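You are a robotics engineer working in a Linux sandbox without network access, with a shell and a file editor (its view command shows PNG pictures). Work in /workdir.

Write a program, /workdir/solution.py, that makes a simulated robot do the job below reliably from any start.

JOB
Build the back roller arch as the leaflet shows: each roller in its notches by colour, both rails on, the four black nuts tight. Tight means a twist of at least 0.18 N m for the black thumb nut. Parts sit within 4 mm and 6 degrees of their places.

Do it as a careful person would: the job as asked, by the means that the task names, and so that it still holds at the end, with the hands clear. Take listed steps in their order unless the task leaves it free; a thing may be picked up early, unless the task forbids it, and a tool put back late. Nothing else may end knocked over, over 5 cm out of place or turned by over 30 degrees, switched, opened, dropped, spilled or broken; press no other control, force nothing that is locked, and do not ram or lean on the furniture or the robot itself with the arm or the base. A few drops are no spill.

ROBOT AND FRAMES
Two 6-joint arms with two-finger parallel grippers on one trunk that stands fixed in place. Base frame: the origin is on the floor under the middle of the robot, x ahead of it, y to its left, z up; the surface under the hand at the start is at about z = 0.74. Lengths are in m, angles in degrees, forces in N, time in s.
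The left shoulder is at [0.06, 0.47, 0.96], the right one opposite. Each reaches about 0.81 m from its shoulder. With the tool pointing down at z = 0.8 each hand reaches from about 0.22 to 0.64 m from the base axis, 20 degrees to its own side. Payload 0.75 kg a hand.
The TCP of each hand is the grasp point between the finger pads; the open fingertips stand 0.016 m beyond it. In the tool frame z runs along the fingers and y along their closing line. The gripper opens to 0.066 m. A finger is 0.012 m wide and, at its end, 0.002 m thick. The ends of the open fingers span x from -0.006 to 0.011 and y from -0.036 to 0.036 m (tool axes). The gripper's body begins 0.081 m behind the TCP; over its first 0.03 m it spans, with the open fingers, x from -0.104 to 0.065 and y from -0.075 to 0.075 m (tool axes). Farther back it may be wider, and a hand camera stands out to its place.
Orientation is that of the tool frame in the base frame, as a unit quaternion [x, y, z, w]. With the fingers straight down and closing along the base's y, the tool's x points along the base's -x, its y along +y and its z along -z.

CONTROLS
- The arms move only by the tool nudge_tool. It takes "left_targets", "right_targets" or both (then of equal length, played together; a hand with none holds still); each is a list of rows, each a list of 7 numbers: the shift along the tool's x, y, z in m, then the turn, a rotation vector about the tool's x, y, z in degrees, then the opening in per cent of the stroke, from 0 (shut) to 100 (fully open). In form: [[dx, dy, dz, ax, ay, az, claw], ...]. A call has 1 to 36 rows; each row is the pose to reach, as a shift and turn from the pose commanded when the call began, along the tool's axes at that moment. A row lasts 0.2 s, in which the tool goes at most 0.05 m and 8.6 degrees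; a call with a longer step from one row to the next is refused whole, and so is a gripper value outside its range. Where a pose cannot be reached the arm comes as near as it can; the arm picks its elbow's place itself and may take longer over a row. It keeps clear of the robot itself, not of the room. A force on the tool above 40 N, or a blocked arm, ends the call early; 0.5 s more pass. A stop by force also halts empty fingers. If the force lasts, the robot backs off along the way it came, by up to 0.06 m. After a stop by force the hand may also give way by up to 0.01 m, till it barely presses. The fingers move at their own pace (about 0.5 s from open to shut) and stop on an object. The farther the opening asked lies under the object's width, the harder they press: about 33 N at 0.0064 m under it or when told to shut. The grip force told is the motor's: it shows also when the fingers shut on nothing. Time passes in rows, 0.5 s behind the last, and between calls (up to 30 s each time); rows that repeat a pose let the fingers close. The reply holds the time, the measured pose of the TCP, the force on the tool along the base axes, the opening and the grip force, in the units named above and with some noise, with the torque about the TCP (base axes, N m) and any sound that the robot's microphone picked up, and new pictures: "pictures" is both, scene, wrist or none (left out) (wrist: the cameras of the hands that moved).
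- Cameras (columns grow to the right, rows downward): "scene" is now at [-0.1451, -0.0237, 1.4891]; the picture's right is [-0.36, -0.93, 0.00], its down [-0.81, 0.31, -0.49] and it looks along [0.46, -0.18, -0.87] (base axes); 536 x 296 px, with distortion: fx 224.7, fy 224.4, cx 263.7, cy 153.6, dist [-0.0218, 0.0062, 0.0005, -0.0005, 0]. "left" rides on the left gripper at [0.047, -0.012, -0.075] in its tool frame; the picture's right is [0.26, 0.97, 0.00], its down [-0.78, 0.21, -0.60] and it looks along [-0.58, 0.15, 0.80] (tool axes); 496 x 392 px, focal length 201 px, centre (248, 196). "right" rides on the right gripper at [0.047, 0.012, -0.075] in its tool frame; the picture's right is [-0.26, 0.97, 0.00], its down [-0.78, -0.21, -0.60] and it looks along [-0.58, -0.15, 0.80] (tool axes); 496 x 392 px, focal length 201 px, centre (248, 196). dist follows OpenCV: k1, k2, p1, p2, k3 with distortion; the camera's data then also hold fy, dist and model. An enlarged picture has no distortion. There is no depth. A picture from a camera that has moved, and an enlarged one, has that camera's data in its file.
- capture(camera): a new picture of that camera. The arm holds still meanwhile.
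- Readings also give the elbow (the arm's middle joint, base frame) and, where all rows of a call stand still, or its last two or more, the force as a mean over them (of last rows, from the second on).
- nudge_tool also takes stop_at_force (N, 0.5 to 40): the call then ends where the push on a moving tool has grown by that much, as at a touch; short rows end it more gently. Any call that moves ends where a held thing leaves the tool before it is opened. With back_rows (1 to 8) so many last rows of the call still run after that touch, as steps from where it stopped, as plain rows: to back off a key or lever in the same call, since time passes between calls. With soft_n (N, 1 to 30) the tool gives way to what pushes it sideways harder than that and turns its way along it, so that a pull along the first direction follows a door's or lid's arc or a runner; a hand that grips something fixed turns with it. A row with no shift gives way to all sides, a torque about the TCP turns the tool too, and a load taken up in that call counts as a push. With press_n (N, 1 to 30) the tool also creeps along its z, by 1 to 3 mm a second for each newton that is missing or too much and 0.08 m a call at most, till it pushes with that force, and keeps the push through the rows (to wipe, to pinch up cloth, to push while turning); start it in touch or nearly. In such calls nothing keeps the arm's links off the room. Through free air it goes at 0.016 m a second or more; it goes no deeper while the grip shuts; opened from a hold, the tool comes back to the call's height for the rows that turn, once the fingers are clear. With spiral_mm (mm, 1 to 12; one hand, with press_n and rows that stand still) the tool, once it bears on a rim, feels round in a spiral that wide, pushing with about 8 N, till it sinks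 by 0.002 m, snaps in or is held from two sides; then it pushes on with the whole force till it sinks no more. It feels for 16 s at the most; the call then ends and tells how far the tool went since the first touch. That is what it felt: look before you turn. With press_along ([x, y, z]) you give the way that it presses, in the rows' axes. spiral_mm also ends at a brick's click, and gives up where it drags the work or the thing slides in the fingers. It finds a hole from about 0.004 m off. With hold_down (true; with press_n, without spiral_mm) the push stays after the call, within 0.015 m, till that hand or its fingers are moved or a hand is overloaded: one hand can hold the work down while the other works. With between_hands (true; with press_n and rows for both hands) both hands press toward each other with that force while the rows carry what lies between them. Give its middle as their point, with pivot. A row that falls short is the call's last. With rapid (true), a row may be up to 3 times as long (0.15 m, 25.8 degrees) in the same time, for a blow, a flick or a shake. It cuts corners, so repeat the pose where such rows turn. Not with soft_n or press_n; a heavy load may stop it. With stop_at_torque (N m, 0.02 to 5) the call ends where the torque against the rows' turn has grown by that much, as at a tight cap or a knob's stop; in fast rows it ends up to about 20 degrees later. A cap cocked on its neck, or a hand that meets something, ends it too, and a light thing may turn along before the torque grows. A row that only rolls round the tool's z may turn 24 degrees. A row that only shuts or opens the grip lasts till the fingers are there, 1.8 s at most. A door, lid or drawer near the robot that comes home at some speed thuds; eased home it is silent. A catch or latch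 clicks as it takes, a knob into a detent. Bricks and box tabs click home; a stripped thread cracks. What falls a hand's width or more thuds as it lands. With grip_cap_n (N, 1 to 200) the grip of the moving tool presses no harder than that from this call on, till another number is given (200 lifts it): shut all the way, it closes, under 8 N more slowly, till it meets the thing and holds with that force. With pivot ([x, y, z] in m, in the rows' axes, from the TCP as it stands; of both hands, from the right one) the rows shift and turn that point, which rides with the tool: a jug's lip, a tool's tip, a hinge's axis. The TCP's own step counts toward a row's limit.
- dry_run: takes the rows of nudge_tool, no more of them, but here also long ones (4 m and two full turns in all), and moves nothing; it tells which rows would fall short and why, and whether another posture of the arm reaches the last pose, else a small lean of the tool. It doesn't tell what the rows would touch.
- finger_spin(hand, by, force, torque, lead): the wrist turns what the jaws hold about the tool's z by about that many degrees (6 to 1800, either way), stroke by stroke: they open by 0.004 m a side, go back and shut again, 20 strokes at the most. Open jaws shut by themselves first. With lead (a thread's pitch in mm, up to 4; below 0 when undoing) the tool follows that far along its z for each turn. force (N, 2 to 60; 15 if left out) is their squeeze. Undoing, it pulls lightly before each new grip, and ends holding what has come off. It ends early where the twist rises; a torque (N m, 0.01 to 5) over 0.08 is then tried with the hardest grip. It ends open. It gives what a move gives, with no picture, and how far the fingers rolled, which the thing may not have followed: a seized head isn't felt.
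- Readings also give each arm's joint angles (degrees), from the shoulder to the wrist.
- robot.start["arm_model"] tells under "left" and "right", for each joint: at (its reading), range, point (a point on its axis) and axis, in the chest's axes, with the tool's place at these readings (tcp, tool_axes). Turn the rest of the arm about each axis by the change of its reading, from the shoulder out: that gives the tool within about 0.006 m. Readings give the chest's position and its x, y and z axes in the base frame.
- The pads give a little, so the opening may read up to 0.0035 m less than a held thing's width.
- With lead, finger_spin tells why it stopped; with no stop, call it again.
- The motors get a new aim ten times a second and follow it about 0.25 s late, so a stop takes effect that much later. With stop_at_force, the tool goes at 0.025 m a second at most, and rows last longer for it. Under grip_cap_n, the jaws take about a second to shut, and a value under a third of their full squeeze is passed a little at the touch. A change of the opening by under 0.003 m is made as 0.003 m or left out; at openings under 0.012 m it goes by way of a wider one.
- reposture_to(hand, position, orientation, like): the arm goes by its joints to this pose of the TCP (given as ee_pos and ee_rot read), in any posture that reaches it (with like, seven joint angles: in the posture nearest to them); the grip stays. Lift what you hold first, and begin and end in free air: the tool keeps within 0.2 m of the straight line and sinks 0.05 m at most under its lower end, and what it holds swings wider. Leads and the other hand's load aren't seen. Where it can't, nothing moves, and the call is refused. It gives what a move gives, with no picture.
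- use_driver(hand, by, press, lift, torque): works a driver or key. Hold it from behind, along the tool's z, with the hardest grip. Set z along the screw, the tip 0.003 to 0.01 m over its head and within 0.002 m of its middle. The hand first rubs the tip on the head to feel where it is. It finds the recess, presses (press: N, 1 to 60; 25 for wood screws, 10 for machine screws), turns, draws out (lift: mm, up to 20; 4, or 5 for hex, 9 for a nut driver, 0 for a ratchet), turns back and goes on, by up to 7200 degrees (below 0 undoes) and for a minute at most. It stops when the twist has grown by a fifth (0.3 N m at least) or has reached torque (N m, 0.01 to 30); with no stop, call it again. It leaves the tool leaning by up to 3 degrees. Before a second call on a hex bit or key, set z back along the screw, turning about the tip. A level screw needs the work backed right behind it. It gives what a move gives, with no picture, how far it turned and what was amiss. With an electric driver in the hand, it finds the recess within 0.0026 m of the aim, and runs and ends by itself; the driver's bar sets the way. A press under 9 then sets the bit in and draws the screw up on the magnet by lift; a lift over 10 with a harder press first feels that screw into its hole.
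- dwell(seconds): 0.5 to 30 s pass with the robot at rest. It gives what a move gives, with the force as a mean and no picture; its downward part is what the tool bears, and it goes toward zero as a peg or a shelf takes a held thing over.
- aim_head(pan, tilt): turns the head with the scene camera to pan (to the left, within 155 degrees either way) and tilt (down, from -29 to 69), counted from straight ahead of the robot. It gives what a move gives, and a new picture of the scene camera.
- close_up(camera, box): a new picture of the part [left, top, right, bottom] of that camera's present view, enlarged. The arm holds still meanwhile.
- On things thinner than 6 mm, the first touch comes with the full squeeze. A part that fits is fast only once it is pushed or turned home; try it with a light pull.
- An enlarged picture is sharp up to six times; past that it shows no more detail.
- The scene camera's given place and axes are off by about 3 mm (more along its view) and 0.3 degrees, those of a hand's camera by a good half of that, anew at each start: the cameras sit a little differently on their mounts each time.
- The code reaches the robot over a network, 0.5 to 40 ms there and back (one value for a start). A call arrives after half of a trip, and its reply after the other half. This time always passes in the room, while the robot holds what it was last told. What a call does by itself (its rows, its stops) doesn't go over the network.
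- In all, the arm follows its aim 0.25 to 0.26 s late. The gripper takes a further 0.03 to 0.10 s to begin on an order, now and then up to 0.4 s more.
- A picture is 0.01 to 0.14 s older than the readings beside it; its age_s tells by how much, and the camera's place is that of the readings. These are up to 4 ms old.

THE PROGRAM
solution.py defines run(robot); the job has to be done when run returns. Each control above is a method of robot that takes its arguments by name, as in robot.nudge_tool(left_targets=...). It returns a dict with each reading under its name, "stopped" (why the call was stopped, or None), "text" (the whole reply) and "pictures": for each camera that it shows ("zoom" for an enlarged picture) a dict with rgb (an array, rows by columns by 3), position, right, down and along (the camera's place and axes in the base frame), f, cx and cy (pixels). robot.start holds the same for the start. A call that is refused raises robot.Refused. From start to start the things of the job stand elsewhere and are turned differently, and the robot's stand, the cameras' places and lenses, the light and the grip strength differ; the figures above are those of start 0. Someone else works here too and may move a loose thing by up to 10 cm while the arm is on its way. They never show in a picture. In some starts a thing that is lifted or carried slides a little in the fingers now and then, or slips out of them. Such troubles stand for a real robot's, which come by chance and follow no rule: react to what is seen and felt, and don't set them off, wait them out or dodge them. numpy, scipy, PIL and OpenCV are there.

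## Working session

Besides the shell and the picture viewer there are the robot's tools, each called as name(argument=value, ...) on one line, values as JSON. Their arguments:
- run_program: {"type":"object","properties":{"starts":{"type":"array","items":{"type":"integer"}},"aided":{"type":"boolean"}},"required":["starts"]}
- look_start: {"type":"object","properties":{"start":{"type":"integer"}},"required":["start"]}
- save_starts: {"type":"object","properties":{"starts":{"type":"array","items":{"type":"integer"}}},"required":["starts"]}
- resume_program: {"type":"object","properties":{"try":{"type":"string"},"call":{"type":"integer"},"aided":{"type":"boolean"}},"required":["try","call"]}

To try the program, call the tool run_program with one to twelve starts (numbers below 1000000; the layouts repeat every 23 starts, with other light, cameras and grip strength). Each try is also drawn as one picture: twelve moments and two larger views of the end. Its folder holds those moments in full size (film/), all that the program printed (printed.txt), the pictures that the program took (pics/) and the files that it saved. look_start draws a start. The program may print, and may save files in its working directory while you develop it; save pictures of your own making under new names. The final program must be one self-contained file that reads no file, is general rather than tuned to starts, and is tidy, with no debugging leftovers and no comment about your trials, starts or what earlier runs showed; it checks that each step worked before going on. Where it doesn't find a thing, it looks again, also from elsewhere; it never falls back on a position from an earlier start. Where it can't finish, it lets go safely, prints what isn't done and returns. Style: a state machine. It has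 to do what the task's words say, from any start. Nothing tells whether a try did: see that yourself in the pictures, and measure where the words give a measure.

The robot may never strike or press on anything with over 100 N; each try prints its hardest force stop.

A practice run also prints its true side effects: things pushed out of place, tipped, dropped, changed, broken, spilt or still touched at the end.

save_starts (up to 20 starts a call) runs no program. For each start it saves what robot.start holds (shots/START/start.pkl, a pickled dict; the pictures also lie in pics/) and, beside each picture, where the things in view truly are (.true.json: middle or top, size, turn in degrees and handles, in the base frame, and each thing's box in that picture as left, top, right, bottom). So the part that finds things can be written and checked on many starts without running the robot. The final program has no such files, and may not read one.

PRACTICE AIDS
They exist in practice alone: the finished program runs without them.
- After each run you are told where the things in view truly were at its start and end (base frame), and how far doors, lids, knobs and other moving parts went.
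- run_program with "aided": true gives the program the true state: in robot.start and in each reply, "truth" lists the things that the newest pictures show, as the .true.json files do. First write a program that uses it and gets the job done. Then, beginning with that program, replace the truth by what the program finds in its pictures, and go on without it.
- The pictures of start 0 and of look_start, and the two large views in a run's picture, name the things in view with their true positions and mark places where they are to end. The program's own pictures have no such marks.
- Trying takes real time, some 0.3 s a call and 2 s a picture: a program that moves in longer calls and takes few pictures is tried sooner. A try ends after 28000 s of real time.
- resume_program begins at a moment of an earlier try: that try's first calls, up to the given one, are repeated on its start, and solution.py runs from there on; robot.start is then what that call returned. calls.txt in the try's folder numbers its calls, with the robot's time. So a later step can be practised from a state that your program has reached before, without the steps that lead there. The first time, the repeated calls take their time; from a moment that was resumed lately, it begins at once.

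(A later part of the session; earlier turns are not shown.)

```bash
cd /workdir/dev; cat p5_arm.py p6_bench.py devlog.py
```

```text
# ---------------------------------------------------------------- arms

OPEN = 0.066
PINCH = pose((0.003, 0, 0.011), (0, 0.8 * DEG, 0))  # amid the pads near their tips, in line with the wrist
CLEAR_Z = TABLE_Z + 0.135
PLAY = 0.05
STIFFNESS = np.array([1.0, 1.0, 1.0, 0.4, 0.4, 0.3]) / DEG


def friction(side, q):
    """How far each aim must lead its joint to bear the weight, and how much more to move it either way."""
    lever = levers(side, q)
    load = lever[1] @ (2.17, 0.07, 0.83)
    sag = np.array([0.07, 0.35 - load, 0, -0.45 - 1.6 * lever[3, 2], -0.15 - 1.2 * lever[4, 2], 0.18])
    return sag * DEG, np.array([0.17, 0.23 + 0.68 * load, 0.38, 0.13, 0.17, 0.15]) * DEG


def eased(steps):
    """Shares of a way, with shorter steps at both ends."""
    count = int(np.ceil(steps)) + (2 if steps > 2 else 0) or 1
    sizes = np.minimum(np.minimum(np.arange(1, count + 1), np.arange(count, 0, -1)), 3)
    return np.cumsum(sizes) / sizes.sum()


def tool_pose(position, heading, pitch=0.0, roll=0.0):
    """Pinches a point from above with the camera toward the heading; pitch and roll swing the tips ahead and left."""
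    return pose(position, rot((0, 0, heading)) @ rot((roll, 0, 0)) @ rot((0, -pitch, 0)) @ DOWN) @ inv(PINCH)


class Arm:
    """One arm. Its pose is the true one, as far as the cameras have shown how it differs from the readings."""

    def __init__(self, call, start, belief, side):
        self.call, self.belief, self.side = call, belief, side
        self.base = Body(belief, spread(1.5, 0.1), pose(shoulder(side)))
        self.mean = np.zeros(15)  # six joint offsets, six shares of play, three flexes under weight
        self.slot = belief.add(self, np.diag(np.r_[0.8, 0.8, 1, 3, 2, 3, [PLAY] * 6, [0.7] * 3] * DEG) ** 2)
        self.q = read_joints(side, start)
        self.read(start)
        mount = inv(forward(side, self.q)) @ camera_pose(start["pictures"][side])
        self.camera = Body(belief, spread(2, 0.25), mount, self)
        self.aim = forward(side, self.q)
        self.claw, self.load = OPEN, 0.0
        self.bias, self.extra_band = np.zeros(6), np.zeros(6)

    # where it is

    def read(self, reply):
        q = read_joints(self.side, reply)
        kept = np.exp(-np.abs(q - self.q).sum() / (25 * DEG))
        self.mean[6:12] *= kept
        play = slice(self.slot.start + 6, self.slot.start + 12)
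        self.belief.fade(play, kept, np.eye(6) * (PLAY * DEG) ** 2 * (1 - kept ** 2))
        self.q, self.gap = q, reply[self.side + "_finger_gap"]

    def error_slopes(self, q):
        return np.hstack([np.eye(6), np.eye(6), np.diag(levers(self.side, q)[:, 2])[:, [1, 2, 4]]])

    def misplacement(self):
        return self.base.pose @ pose(-shoulder(self.side))

    def pose_at(self, q):
        return self.misplacement() @ forward(self.side, q + self.error_slopes(q) @ self.mean)

    @property
    def pose(self):
        return self.pose_at(self.q)

    def state(self):
        by_error = self.error_slopes(self.q)
        _, axes, places = chain(self.side, self.q + by_error @ self.mean)
        slopes = self.base.state()[1]
        slopes[:, self.slot] = np.vstack([np.cross(places, axes).T, axes.T]) @ by_error
        return self.pose, slopes

    def correct(self, step):
        self.mean += step

    def joints_for(self, tool):
        """The readings at which the tool truly has this pose, or None if it can't be reached."""
        true = inverse(self.side, inv(self.misplacement()) @ tool)
        if true is None:
            return None
        q = true - self.error_slopes(true) @ self.mean
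        q = true - self.error_slopes(q) @ self.mean
        return q if (q > JOINT_LOW).all() and (q < JOINT_HIGH).all() else None

    def strain(self, *tools):
        """How near the worst of these poses is to the end of the arm's reach: 0 if well within, inf if beyond."""
        joints = [self.joints_for(tool) for tool in tools]
        if any(q is None for q in joints):
            return np.inf
        room = np.minimum(joints - JOINT_LOW, JOINT_HIGH - joints).min(0) / DEG
        return np.square(np.maximum(0, 1 - room / (5, 5, 24, 12, 12, 12))).sum()

    def reach(self, tool):
        q = self.joints_for(tool)
        if q is None:
            raise Trouble("a pose is out of reach")
        return q

    # how it is driven

    def aim_for(self, q, way=0, push=(0, 0, 0)):
        """The aim that brings the joints to q, moving them the given ways, and presses with the given force."""
        sag, band = friction(self.side, q)
        tool, axes, places = chain(self.side, q)
        lead = np.cross(axes, tool[:3, 3] - places) @ np.add(push, (0, 0, self.load)) / STIFFNESS
        return forward(self.side, q + sag + self.bias + (band + self.extra_band) * way + lead)

    def send(self, aims, **options):
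        """Plays these aims, putting in more rows where a step is too long."""
        filled = [self.aim]
        for aim in aims:
            last = filled[-1]
            step = twist(inv(last) @ aim)
            count = int(max(np.linalg.norm(step[:3]) / 0.045, np.linalg.norm(step[3:]) / (8 * DEG))) + 1
            filled += [blend(last, aim, (k + 1) / count) for k in range(count)]
        for first in range(1, len(filled), 36):
            back, self.aim = inv(self.aim), filled[first:first + 36][-1]
            rows = [[*np.round(twist(back @ aim) / [1, 1, 1, DEG, DEG, DEG], 7).tolist(), 100 * self.claw / OPEN]
                    for aim in filled[first:first + 36]]
            reply = self.call("nudge_tool", pictures="none", **{self.side + "_targets": rows}, **options)

    def follow(self, path, free=True, push=(0, 0, 0), **options):
        """Takes the joints along a path, lets them come to rest and eases off; in free air it learns from the miss."""
        start = self.q
        ways = np.clip(np.diff([start] + list(path), axis=0) * len(path) / (0.04 * DEG), -1, 1)
        aims = [self.aim_for(q, way) for q, way in zip(path, ways)]
        self.send(aims + [self.aim_for(path[-1], ways[-1], push)] * 2 + [self.aim_for(path[-1], 0, push)], **options)
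        if free:
            moved = (self.q - start) * ways[-1] > 0.05 * DEG
            miss = np.clip(path[-1] - self.q, -0.6 * DEG, 0.6 * DEG) * (moved | (np.abs(ways[-1]) == 1))
            self.bias += 0.3 * miss
            self.extra_band += 0.08 * miss * ways[-1]

    def straight(self, start, end, step):
        """Joint readings along a straight way of the tool."""
        way = twist(inv(start) @ end)
        length = max(np.linalg.norm(way[:3]), 0.25 * np.linalg.norm(way[3:]))
        return [self.reach(blend(start, end, share)) for share in eased(length / step)]

    def swing(self, start, end, step=0.035):
        """A straight way in the joints, in which the tool goes about one step a row."""
        turn = np.abs(end - start)
        length = max(apart(forward(self.side, end), forward(self.side, start)), 0.55 * turn[:3].max(), 0.2 * turn.sum())
        return [start + (end - start) * share for share in eased(length / step)]

    def go(self, target, step=0.01, **how):
        self.follow(self.straight(self.pose, target, step), **how)

    def above(self, tool):
        """The pose over this one that is clear of everything on the table, drawn in if the arm is too short."""
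        high = raised(tool, max(0, CLEAR_Z - tool[2, 3]))
        inward = unit((shoulder(self.side) - high[:3, 3]) * (1, 1, 0))
        for drawn_in in np.arange(0, 0.08, 0.005):
            if self.strain(shifted(high, drawn_in * inward)) < 0.6:
                return shifted(high, drawn_in * inward)
        return high

    def travel(self, target, step=0.035):
        """Goes up, across and down to the target."""
        out, over = self.above(self.pose), self.above(target)
        path = self.straight(self.pose, out, 0.02) if apart(self.pose, out) > 0.002 else [self.q]
        path += self.swing(path[-1], self.reach(over), step)
        self.follow(path + (self.straight(over, target, 0.02) if apart(over, target) > 0.002 else []))

    def settle(self, target, within, tries=8):
        """Corrects till the tool is within so many m of the target sideways (three times that in height)."""
        for _ in range(tries):
            if np.linalg.norm((target[:3, 3] - self.pose[:3, 3]) * (1, 1, 0.33)) < within:
                return True
            goal = self.reach(target)
            self.follow([np.where(np.abs(goal - self.q) > within * np.array([1, 1.5, 1, 2, 2, 4]), goal, self.q)])
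        return False

    def set_claw(self, opening, rows=2, **options):
        self.claw = float(np.clip(opening, 0, OPEN))
        self.send([self.aim] * rows, **options)


# ---------------------------------------------------------------- the bench: parts and cameras

SURE = 0.5
ON_TABLE = {FRAME: spread((4, 4, 0.3), (0.15, 0.1, 2)), RAIL: spread((4, 4, 0.4), (1, 0.1, 2)),
            ROLLER: spread((4, 4, 2.5), (2, 0.3, 6)), NUT: spread((4, 4, 0.3), (0.5, 0.5, 1))}


class Part(Body):
    def __init__(self, belief, name, shape, colour):
        super().__init__(belief, ON_TABLE[shape])
        self.name, self.shape, self.colour = name, shape, colour
        self.found, self.seat = False, None


class Bench:
    """Keeps track of the arms and the parts."""

    def __init__(self, robot):
        self.robot, self.belief = robot, Belief()
        self.arms = {side: Arm(self.call, robot.start, self.belief, side) for side in SIDES}
        self.head = Body(self.belief, spread(0.01, 0.001))
        self.scene_camera = Body(self.belief, spread((3, 3, 5), 0.3), parent=self.head)
        self.frame = Part(self.belief, "frame", FRAME, "wood")
        self.rollers = [Part(self.belief, colour + " roller", ROLLER, colour) for colour in 2 * ("teal", "beige", "black")]
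        self.rails = [Part(self.belief, "rail", RAIL, "brown") for _ in range(2)]
        self.nuts = [Part(self.belief, "nut", NUT, "black") for _ in range(4)]
        self.parts = [self.frame] + self.rollers + self.rails + self.nuts

    def call(self, control, **arguments):
        reply = getattr(self.robot, control)(**arguments)
        if "left_ee_pos" in reply:
            for arm in self.arms.values():
                arm.read(reply)
        return reply

    # pictures

    def aim_head(self, pan, tilt=47.0):
        self.overview = self.call("aim_head", pan=float(pan), tilt=float(tilt))["pictures"]["scene"]
        self.head.mean = camera_pose(self.overview)

    def scene_view(self, point, zoom):
        """An enlarged picture of the scene camera round a point."""
        seen = apply(inv(self.scene_camera.pose), point)
        size = np.array(self.overview["rgb"].shape[1::-1])
        half = size / 2 / zoom
        middle = seen[:2] / seen[2] * self.overview["f"] + (self.overview["cx"], self.overview["cy"])
        middle = np.clip(middle, half, size - half)
        reply = self.call("close_up", camera="scene", box=np.r_[middle - half, middle + half].tolist())
        return View(reply["pictures"]["zoom"], self.scene_camera)

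    def hand_view(self, arm):
        return View(self.call("capture", camera=arm.side)["pictures"][arm.side], arm.camera, Hand(arm.gap))

    # fitting

    def fit(self, view, part):
        others = [(other.shape, other.pose) for other in self.parts if other.found and other is not part]
        others += [(Hand(arm.gap, whole=True), arm.pose) for arm in self.arms.values() if arm.camera is not view.camera]
        return Fit(view, part.shape, part.colour, *self.belief.expect(view.camera, part),
                   [(shape, inv(place) @ part.pose) for shape, place in others])

    def observe(self, view, part):
        """Learns a part's pose from a view if it fits there. Gives the fit."""
        fit = self.fit(view, part)
        if fit.quality > SURE:
            self.belief.learn(view.camera, part, fit.pose, fit.cov)
        return fit

    def track(self, views, part, *shifts):
        """Follows a part that may have shifted, taking a larger shift only if it fits clearly better."""
        before, tried = self.belief.snapshot(), []
        for rank, shift in enumerate(shifts):
            self.belief.restore(before)
            part.loosen(shift)
            fits = [self.observe(view, part) for view in views]
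            quality = np.mean([fit.quality for fit in fits if fit.count > 20] or [0])
            tried.append((quality - 0.05 * rank, quality, self.belief.snapshot()))
        _, quality, after = max(tried, key=lambda trial: trial[0])
        self.belief.restore(after if quality > SURE else before)
        return quality

    def search(self, view):
        """Looks through a view for the parts whose places aren't known."""
        for kind in dict.fromkeys((part.shape, part.colour) for part in self.parts if not part.found):
            missing = [part for part in self.parts if (part.shape, part.colour) == kind and not part.found]
            finds = []
            for place in hunt(view, *kind, 4 + 3 * len(missing)):
                missing[0].put(place, ON_TABLE[kind[0]])
                fit = self.fit(view, missing[0])
                if fit.quality > 0.56 and fit.count > 40:
                    finds.append((fit.quality, view.camera.pose @ fit.pose))
            for _, place in sorted(finds, key=lambda find: -find[0]):
                if missing and self.vacant(kind[0], place):
                    missing[0].put(place, ON_TABLE[kind[0]])
                    missing[0].found = self.observe(view, missing[0]).quality > SURE
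                    missing = [part for part in missing if not part.found]

    def vacant(self, shape, place):
        """Whether a part could be there without running through a known one."""
        spots = apply(place, shape.spots)
        return not any(part.shape.holds(apply(inv(part.pose), spots)).mean() > 0.15 for part in self.parts if part.found)

    def park(self, arm):
        arm.travel(tool_pose((0.24, 0.44 * SIDES[arm.side], 1.05), -0.2 * SIDES[arm.side]))

    def survey(self):
        for arm in self.arms.values():
            self.park(arm)
        self.aim_head(0)
        self.search(self.scene_view((0.52, -0.03, TABLE_Z), 2.2))
        middle = self.frame.pose[:3, 3]
        for side in SIDES.values():
            view = self.scene_view((0.52, middle[1] + 0.16 * side, TABLE_Z), 3.3)
            for part in self.parts:
                if part.found:
                    self.observe(view, part)
            self.search(view)




# ---------------------------------------------------------------- DEV ONLY
import pickle, time, traceback
np.set_printoptions(precision=2, suppress=True, linewidth=200)
class Log:
    def __init__(s,robot):
        s.robot=robot; s.start=robot.start; s.Refused=robot.Refused; s.log=[('start',{},s.strip(robot.start))]; s.n=0; s.notes=[]; s.last=robot.start; s.t=0
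    def strip(s,r):
        r=dict(r); r['pictures']={c:{k:(v if k!='rgb' else cv2.imencode('.png',v)[1]) for k,v in p.items()} for c,p in (r.get('pictures') or {}).items()}; return r
    def __getattr__(s,name):
        def f(**kw):
            r=getattr(s.robot,name)(**kw);r['_pic']=s.n+1;[p.__setitem__('n',s.n+1) for p in (r.get('pictures') or {}).values()]; s.n+=1; s.last=r; s.t=r.get('t',s.t)
            if r.get('stopped'): print('   !! stopped',s.n,r['stopped'])
            s.log.append((name,kw,s.strip(r))); return r
        return f
    def save(s): pickle.dump(s.log,open('log.pkl','wb')); pickle.dump(s.notes,open('notes.pkl','wb'))
LOG=None
def say(*a): print(f'[{LOG.n} t{LOG.t:.0f}]',*[f'{x:.2f}' if isinstance(x,float) else x for x in a])
def truth(name,r=None): return [t for t in (r or LOG.last).get('truth',[]) if name in t['name']]
def mmdeg(T): return twist(T)/[MM,MM,MM,DEG,DEG,DEG]
_obs=Bench.observe
def _observe(self,view,part):
    before=inv(view.camera.pose)@part.pose
    fit=_obs(self,view,part)
    if fit.count:
        px,_,_,_,sh=fit.project(fit.pose)
        LOG.notes.append(('fit',view.n,part.name,fit.quality,fit.count,px[sh].astype(np.float32),mmdeg(inv(before)@fit.pose),np.sqrt(np.diag(fit.cov))/[MM,MM,MM,DEG,DEG,DEG],fit.pose,fit.points[sh].astype(np.float32)))
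    return fit
Bench.observe=_observe
_vi=View.__init__
def _vinit(self,picture,*a):
    self.n=picture.get('n',0);_vi(self,picture,*a)
View.__init__=_vinit
def run(robot):
    global LOG
    LOG=robot=Log(robot)
    try: main(robot)
    except Exception: traceback.print_exc(file=__import__('sys').stdout)
    finally: robot.save()
```

```bash
cd /workdir/dev; cat e7.py e10.py lg.py
```

```text
def main(robot):
    b=Bench(robot);b.survey()
    say([p.name for p in b.parts if not p.found])
    F=b.frame.pose
    if F[1,0]<0: b.frame.local=F@pose(turn=(0,0,np.pi));F=b.frame.pose   # x toward left, y toward the robot
    arm=b.arms['right'];k=-1
    # frame pull
    def wall(F,u,pitch): return F@tool_pose((u*MM,.056,(20.2+arc(u)-14)*MM+TIP*np.cos(pitch)),np.pi/2-k*np.pi/2+np.pi,pitch)@pose((0,0,0))
    def wall(F,u,pitch): return F@tool_pose((u*MM,.056,(20.2+arc(u)-14)*MM),(np.pi if k>0 else 0),pitch)@pose((0,0,-TIP))
    opts=[(arm.strain(wall(F,u,p*DEG),raised(wall(F,u,p*DEG),.05))*3+p/30+abs(u)/96,u,p) for u in (0,48*k,96*k) for p in range(0,40,5)]
    _,u,p=min(opts);say('wall',u,p)
    arm.claw=.045
    arm.travel(raised(wall(F,u,p*DEG),.07))
    for h in (.03,0):
        v=b.hand_view(arm);f=b.observe(v,b.frame)
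        for r in b.rollers+b.rails+b.nuts:
            if r.found: b.observe(v,r)
        T=raised(wall(b.frame.pose,u,p*DEG),h);arm.go(T);say(f.quality,mmdeg(inv(T)@arm.pose))
    arm.set_claw(0,4);say('gap',arm.gap*1000)
    b.observe(b.hand_view(arm),b.frame,spread((3,3,1),2))
    F=b.frame.pose
    xr=np.mean([r.pose[0,3] for r in b.rollers if r.found])
    G=flat(xr+.138,F[1,3],np.pi/2);say('frame from',F[:3,3]*1000,yaw_of(F)/DEG,'to',G[:3,3]*1000)
    b.frame.put(F,spread((2,2,1),2),arm)
    T=G@inv(b.frame.local);arm.go(T,.008,free=False);say(mmdeg(inv(T)@arm.pose))
    b.observe(b.hand_view(arm),b.frame,spread((4,4,2),4));say(mmdeg(inv(G)@b.frame.pose))
    arm.go(arm.pose,free=False)
    arm.set_claw(.026,3)
    F=b.frame.pose;b.frame.put(flat(F[0,3],F[1,3],yaw_of(F)),ON_TABLE[FRAME])
    arm.go(raised(arm.pose,.06));b.observe(b.hand_view(arm),b.frame);say(mmdeg(inv(G)@b.frame.pose))
    # rollers
    def ball(R,pitch,roll=0,deep=.006):
        ax=R[:3,1]*np.sign(R[0,1])
        return tool_pose(R[:3,3]-.026*ax,np.arctan2(ax[1],ax[0]),pitch,roll)@pose((0,0,deep-TIP))
    for col,(u,floor),pitch in zip(('black','teal','beige'),FRAME.NOTCHES,(15,25,10)):
        r=min((r for r in b.rollers if r.colour==col and r.found),key=lambda r:r.pose[1,3]);pitch*=DEG
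        arm.claw=.053
        arm.travel(raised(ball(r.pose,pitch),.08))
        for h in (.035,0):
            v=b.hand_view(arm)
            for o in [b.frame]+b.rollers:
                if o.found: b.observe(v,o)
            T=raised(ball(r.pose,pitch),h);arm.go(T)
            if h: arm.settle(T,.001)
            say(col,mmdeg(inv(T)@arm.pose))
        b.observe(b.hand_view(arm),r,spread(2,3))
        arm.set_claw(0,4);say('gap',arm.gap*1000)
        r.put(r.pose,spread(1.5,(3,.1,3)),arm);say('before',mmdeg(r.local))
        b0=arm.bias.copy();T=raised(arm.pose,.07);arm.go(T);say('lift',mmdeg(inv(T)@arm.pose),(arm.bias-b0)/DEG)
        f=b.observe(b.hand_view(arm),r,spread(3,(10,.1,10)));say('held',f.quality,mmdeg(r.local))
        def place(roll):
            S=b.frame.pose@pose((k*u*MM,0,(floor+3.9)*MM))
            T=ball(S,pitch,roll);H=T@r.local
            ax=S[:3,1]*np.sign(S[:3,1]@H[:3,1]);T[:3,:3]=rot(np.cross(H[:3,1],ax))@T[:3,:3]
            return shifted(T,S[:3,3]-(T@r.local)[:3,3])
        _,roll=min((arm.strain(place(a*DEG),raised(place(a*DEG),.05))*3+abs(a-15)/30,a) for a in range(0,40,5));say('roll',roll);roll*=DEG
        arm.travel(raised(place(roll),.05))
        for h in (.018,.003):
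            v=b.hand_view(arm);f=b.observe(v,r,spread(1.5,(4,.1,4)));g=b.observe(v,b.frame,spread((3,3,.1),(.05,.05,1)))
            T=raised(place(roll),h);arm.go(T,.006,free=h>.01)
            if h>.01: arm.settle(T,.001)
            say(f.quality,g.quality,mmdeg(inv(T)@arm.pose))
        v=b.hand_view(arm);f=b.observe(v,r,spread(1.5,(4,.1,4)));g=b.observe(v,b.frame,spread((3,3,.1),(.05,.05,1)))
        say('in frame',mmdeg(inv(b.frame.pose)@r.pose))
        b.scene_view(r.pose[:3,3],6)
        arm.set_claw(.050,3)
        r.put(b.frame.pose@pose((k*u*MM,0,(floor+3.9)*MM)),spread(1.5,(1,.1,1)),b.frame)
        arm.go(raised(arm.pose,.06))
        v=b.hand_view(arm);g=b.observe(v,b.frame,spread((3,3,.1),(.05,.05,1)));f=b.observe(v,r,spread(5,(5,.1,5)))
        say('placed',f.quality,mmdeg(r.local))
    b.park(arm)
def main(robot):
    b=Bench(robot);b.survey()
    F=b.frame.pose
    if F[1,0]<0: b.frame.mean=F@pose(turn=(0,0,np.pi));F=b.frame.pose   # x toward left, y toward the robot
    arm=b.arms['right'];other=b.arms['left'];k=-1
    F0,FS=spread((.2,.2,0),(0,0,.05)),spread((4,4,0),(0,0,1.5))
    def lookall(a,first=()):
        v=b.hand_view(a)
        for o in list(first)+[p for p in b.parts if p not in first]:
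            if o.found: b.observe(v,o)
    def wz(a,box):
        return View(robot.close_up(camera=a.side,box=box)['pictures']['zoom'],a.camera,Hand(a.gap))
    def take(part,point):
        rel=inv(arm.pose@PINCH)@part.pose;rel[1,3]-=apply(rel,point)[1]
        part.put(arm.pose@PINCH@rel,spread((2,.25,2),(1.5,3,1.5),inv(rel)),arm)
    def slip(part,s): return spread((s,.05*s,s),(.3*s,s,.3*s),inv(part.mean)@PINCH)
    st=apply(F,(-k*.1651,.056,.041));fy=yaw_of(F)
    W=tool_pose(st,fy+(0 if k>0 else np.pi),30*DEG)@pose((0,0,-.075))
    other.travel(W);lookall(other)
    r=min(b.rails,key=lambda r:r.pose[1,3])
    if r.pose[0,0]>0: r.mean=r.mean@pose(turn=(0,0,np.pi))   # +x toward the robot
    gp=np.array((.140,0,(arc(140)+5)*MM))
    G=tool_pose(gp,np.pi,20*DEG)
    arm.claw=.04
    arm.travel(raised(r.pose@G,.08))
    for h in (.03,0):
        lookall(arm,[b.frame]);T=raised(r.pose@G,h);arm.go(T)
        if h: arm.settle(T,.001)
    b.observe(b.hand_view(arm),r)
    arm.set_claw(0,4);take(r,gp)
    arm.go(raised(arm.pose,.03))
    q=b.track([b.hand_view(arm),wz(arm,[165,60,330,190])],r,slip(r,.2),slip(r,3));say('held',q,mmdeg(G@r.mean),mmdeg(arm.camera.mean)[:3])
    seat=pose((0,.056,.0202),(0,0,0 if k>0 else np.pi))
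    def target(far,near):
        S=b.frame.pose@seat@pose((0,0,(far+near)/2*MM),(0,-np.arcsin((near-far)/330.2),0))
        return S@inv(r.mean)
    def holes():
        rel=inv(b.frame.pose@seat)@r.pose
        return [(apply(rel,(s*.1651,0,0))-(s*.1651,0,0))*1000 for s in (-1,1)]
    def look(zoom=False):
        vs=[b.hand_view(a) for a in (arm,other)]+([wz(a,[165,40,330,170]) for a in (arm,other)] if zoom else [])
        q=[b.track(vs,b.frame,F0,FS),b.track(vs,r,slip(r,.2),slip(r,2))]
        say(np.array(q),*holes(),mmdeg(G@r.mean))
    arm.travel(target(45,55));look(1)
    for far,near in ((28,34),(23,30),(23,30),(13,26),(10,23),(8,12),(5,5)):
        T=target(far,near);arm.go(T,.004,free=far>20);look(far==5)
    arm.set_claw(.024,3)
    r.put(b.frame.pose@seat,spread((.6,.5,.2),(.3,.05,.15)),b.frame)
    arm.go(raised(arm.pose,.05))
    vs=[b.hand_view(a) for a in (arm,other)]+[wz(a,[165,40,330,170]) for a in (arm,other)]
    say(b.track(vs,b.frame,F0,FS),b.track(vs,r,0*F0),*holes())
    b.park(other)
    for v_,pitch,hc,span in ((.056,0,31*DEG,300*DEG),(-.056,30*DEG,30*DEG,100*DEG)):
        n=min((n for n in b.nuts if n.found and not n.parent and n.pose[1,3]<F[1,3]),key=lambda n:n.pose[0,3])
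        kp=np.array((0,0,.0095))
        N=lambda:tool_pose(apply(n.pose,kp),.3,pitch)
        arm.claw=.045
        arm.travel(raised(N(),.07))
        for h in (.025,0):
            lookall(arm,[n]);T=raised(N(),h);arm.go(T)
            if h: arm.settle(T,.001)
        b.observe(b.hand_view(arm),n)
        arm.set_claw(0,4);take(n,kp)
        arm.go(raised(arm.pose,.04))
        q=b.track([b.hand_view(arm),wz(arm,[205,130,288,200])],n,slip(n,.2),slip(n,3));say('held',q,apply(inv(PINCH)@n.mean,kp)*1000,n.pose[:3,2],mmdeg(arm.camera.mean)[:3])
        stud=np.array((k*.1651,v_,.0411))
        def on(h):
            S=b.frame.pose@pose(stud+(0,0,h*MM));T=tool_pose((0,0,0),.5,pitch)
            T[:3,:3]=rot(np.cross((T@n.mean)[:3,2],S[:3,2]))@T[:3,:3]
            return shifted(T,S[:3,3]-(T@n.mean)[:3,3])
        def look():
            vs=[b.hand_view(arm)];q=[b.track(vs,b.frame,F0,FS),b.observe(vs[0],r).quality,b.track(vs,n,*((slip(n,.2),slip(n,2)) if n.parent is arm else (spread((0,0,.6),0),)))]
            say(np.array(q),((inv(b.frame.pose)@n.pose)[:3,3]-stud)*1000,n.pose[:3,2],b.frame.pose[:2,3]*1000)
        arm.travel(on(30));look()
        arm.go(on(8));look()
        arm.go(on(2),.003);arm.settle(on(2),.0005);look()
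        arm.go(on(-6),.002,free=False);look()
        arm.go(arm.pose,free=False,push=(0,0,-3));look()
        def tq():
            r=LOG.last;return np.r_[r['right_torque'][2]*100,arm.gap*1000,arm.q[5]/DEG]
        def at(head):
            return tool_pose(apply(n.pose,kp),head,pitch)
        def arcp(h0,h1,step): return [arm.reach(at(h0+(h1-h0)*s)) for s in eased(abs(h1-h0)/step)]
        z=(inv(b.frame.pose)@n.pose)[2,3];n.put(b.frame.pose@pose(np.r_[stud[:2],z]),spread((.2,.2,1),.3),b.frame)
        h0=.5;h1=hc-span/2;total=0;done=False
        for i in range(40):
            left=(5.5*360 if not pitch else 9999)*DEG-total;he=max(h1,h0-left)
            path=arcp(h0,he,7*DEG if not pitch else 4*DEG)
            for c in range(0,len(path),32):
                arm.follow(path[c:c+32],free=False,push=(0,0,-1),**({'stop_at_torque':.15} if pitch else {}))
                if LOG.last['stopped']: done=True;break
            total+=h0-he;say('turn',total/DEG,tq(),mmdeg(inv(at(he))@arm.pose)[:3],LOG.last['right_contact_force'])
            if done:
                print(LOG.last['text']);arm.aim=forward('right',arm.q);he=yaw_of(arm.pose@pose(turn=(0,0,np.pi)))
                for j in range(3): arm.send([arm.aim]*3);say(tq(),LOG.last['right_ee_pos'])
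            if done or he>h1: break
            arm.go(arm.pose,free=False)
            arm.set_claw(.035,2);h0=hc+span/2
            arm.follow(arcp(he,h0,7.5*DEG))
            look();e=mmdeg(inv(at(h0))@arm.pose)[:3];n0=LOG.n
            arm.settle(at(h0),.0008);say('   back',e,LOG.n-n0)
            arm.set_claw(0,3)
        hi=0
        for j in range(1,90):
            if he-5*DEG<h1:
                arm.set_claw(.035,2);h0=hc+span/2;arm.follow(arcp(he,h0,7.5*DEG));look();arm.settle(at(h0),.0008);arm.set_claw(0,3);he=h0
            he-=(2 if hi>10 else 5)*DEG
            arm.go(at(he),.03,free=False);t=tq();hi=max(hi,t[0]);print(t,end='')
            if t[0]>45 or hi>10 and j>75: break
        print()
        arm.go(arm.pose,free=False)
        arm.set_claw(.04)
        arm.go(raised(arm.pose,.03));look();b.observe(wz(arm,[205,100,288,170]),n)
    b.park(arm)
import pickle,cv2,numpy as np,glob
def load(run):
    if not run.startswith('/'): run=sorted(glob.glob(f'/workdir/runs/{run}*'))[0]
    L=pickle.load(open(run+'/log.pkl','rb'))
    for e in L:
        for c,p in e[2].get('pictures',{}).items():
            if 'rgb' in p and p['rgb'].ndim<3: p['rgb']=cv2.imdecode(p['rgb'],cv2.IMREAD_COLOR)
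    return L
def pic(L,i): return list(L[i][2]['pictures'].values())[0]
def mont(ims,cols,out='/workdir/v/a.png',sc=1,labels=None):
    o=[]
    for k,im in enumerate(ims):
        im=np.ascontiguousarray(im[...,::-1])
        if sc!=1: im=cv2.resize(im,None,fx=sc,fy=sc,interpolation=cv2.INTER_CUBIC if sc>1 else cv2.INTER_AREA)
        if labels is not None: cv2.putText(im,str(labels[k]),(3,14),cv2.FONT_HERSHEY_SIMPLEX,0.5,(0,255,255),1)
        o.append(im)
    h=max(i.shape[0] for i in o); w=max(i.shape[1] for i in o)
    rows=(len(o)+cols-1)//cols
    M=np.zeros((rows*h,cols*w,3),np.uint8)
    for k,i in enumerate(o): M[k//cols*h:k//cols*h+i.shape[0],k%cols*w:k%cols*w+i.shape[1]]=i
    cv2.imwrite(out,M)
def show(L,idx,cols=4,sc=1,out='/workdir/v/a.png'):
    mont([pic(L,i)['rgb'] for i in idx],cols,out,sc,idx)
def notes(run):
    if not run.startswith('/'): run=sorted(glob.glob(f'/workdir/runs/{run}*'))[0]
    return pickle.load(open(run+'/notes.pkl','rb'))
def over(run,idx=None,cols=4,sc=1,dots=True,out='/workdir/v/a.png',pr=False):
    L=load(run);N=notes(run);ims=[]
    allp=[i for i,e in enumerate(L) if e[0] in('capture','close_up')]
    if idx is None: idx=allp
    elif isinstance(idx,tuple): idx=[i for i in allp if idx[0]<=i<=idx[1]]
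    for i in idx:
        im=pic(L,i)['rgb'];im=cv2.resize(im,None,fx=sc,fy=sc,interpolation=cv2.INTER_CUBIC if sc>=1 else cv2.INTER_AREA);y=28
        for n in {(m[2],m[4]>0,round(float(m[5][:,0].mean())/60) if 'roller' in m[2] or 'nut' in m[2] else 0):m for m in N if m[0]=='fit' and m[1]==i}.values():
            if True:
                col=(0,255,0) if n[3]>.5 else (255,0,0)
                if pr: print(i,n[2],round(n[3],2),n[4],n[6].round(1),n[7].round(2))
                if dots:
                    for u in n[5]*sc-.5: cv2.circle(im,(int(u[0]*16),int(u[1]*16)),8,col,-1,cv2.LINE_AA,4)
                    cv2.putText(im,f'{n[2][:7]} {n[3]:.2f}',(3,y),cv2.FONT_HERSHEY_SIMPLEX,0.38,col,1);y+=12
        ims.append(im)
    mont(ims,cols,out,1,idx)
if __name__=='__main__':
    import sys;np.set_printoptions(suppress=True,linewidth=200)
    over(sys.argv[1],*[eval(a) for a in sys.argv[2:]])
```

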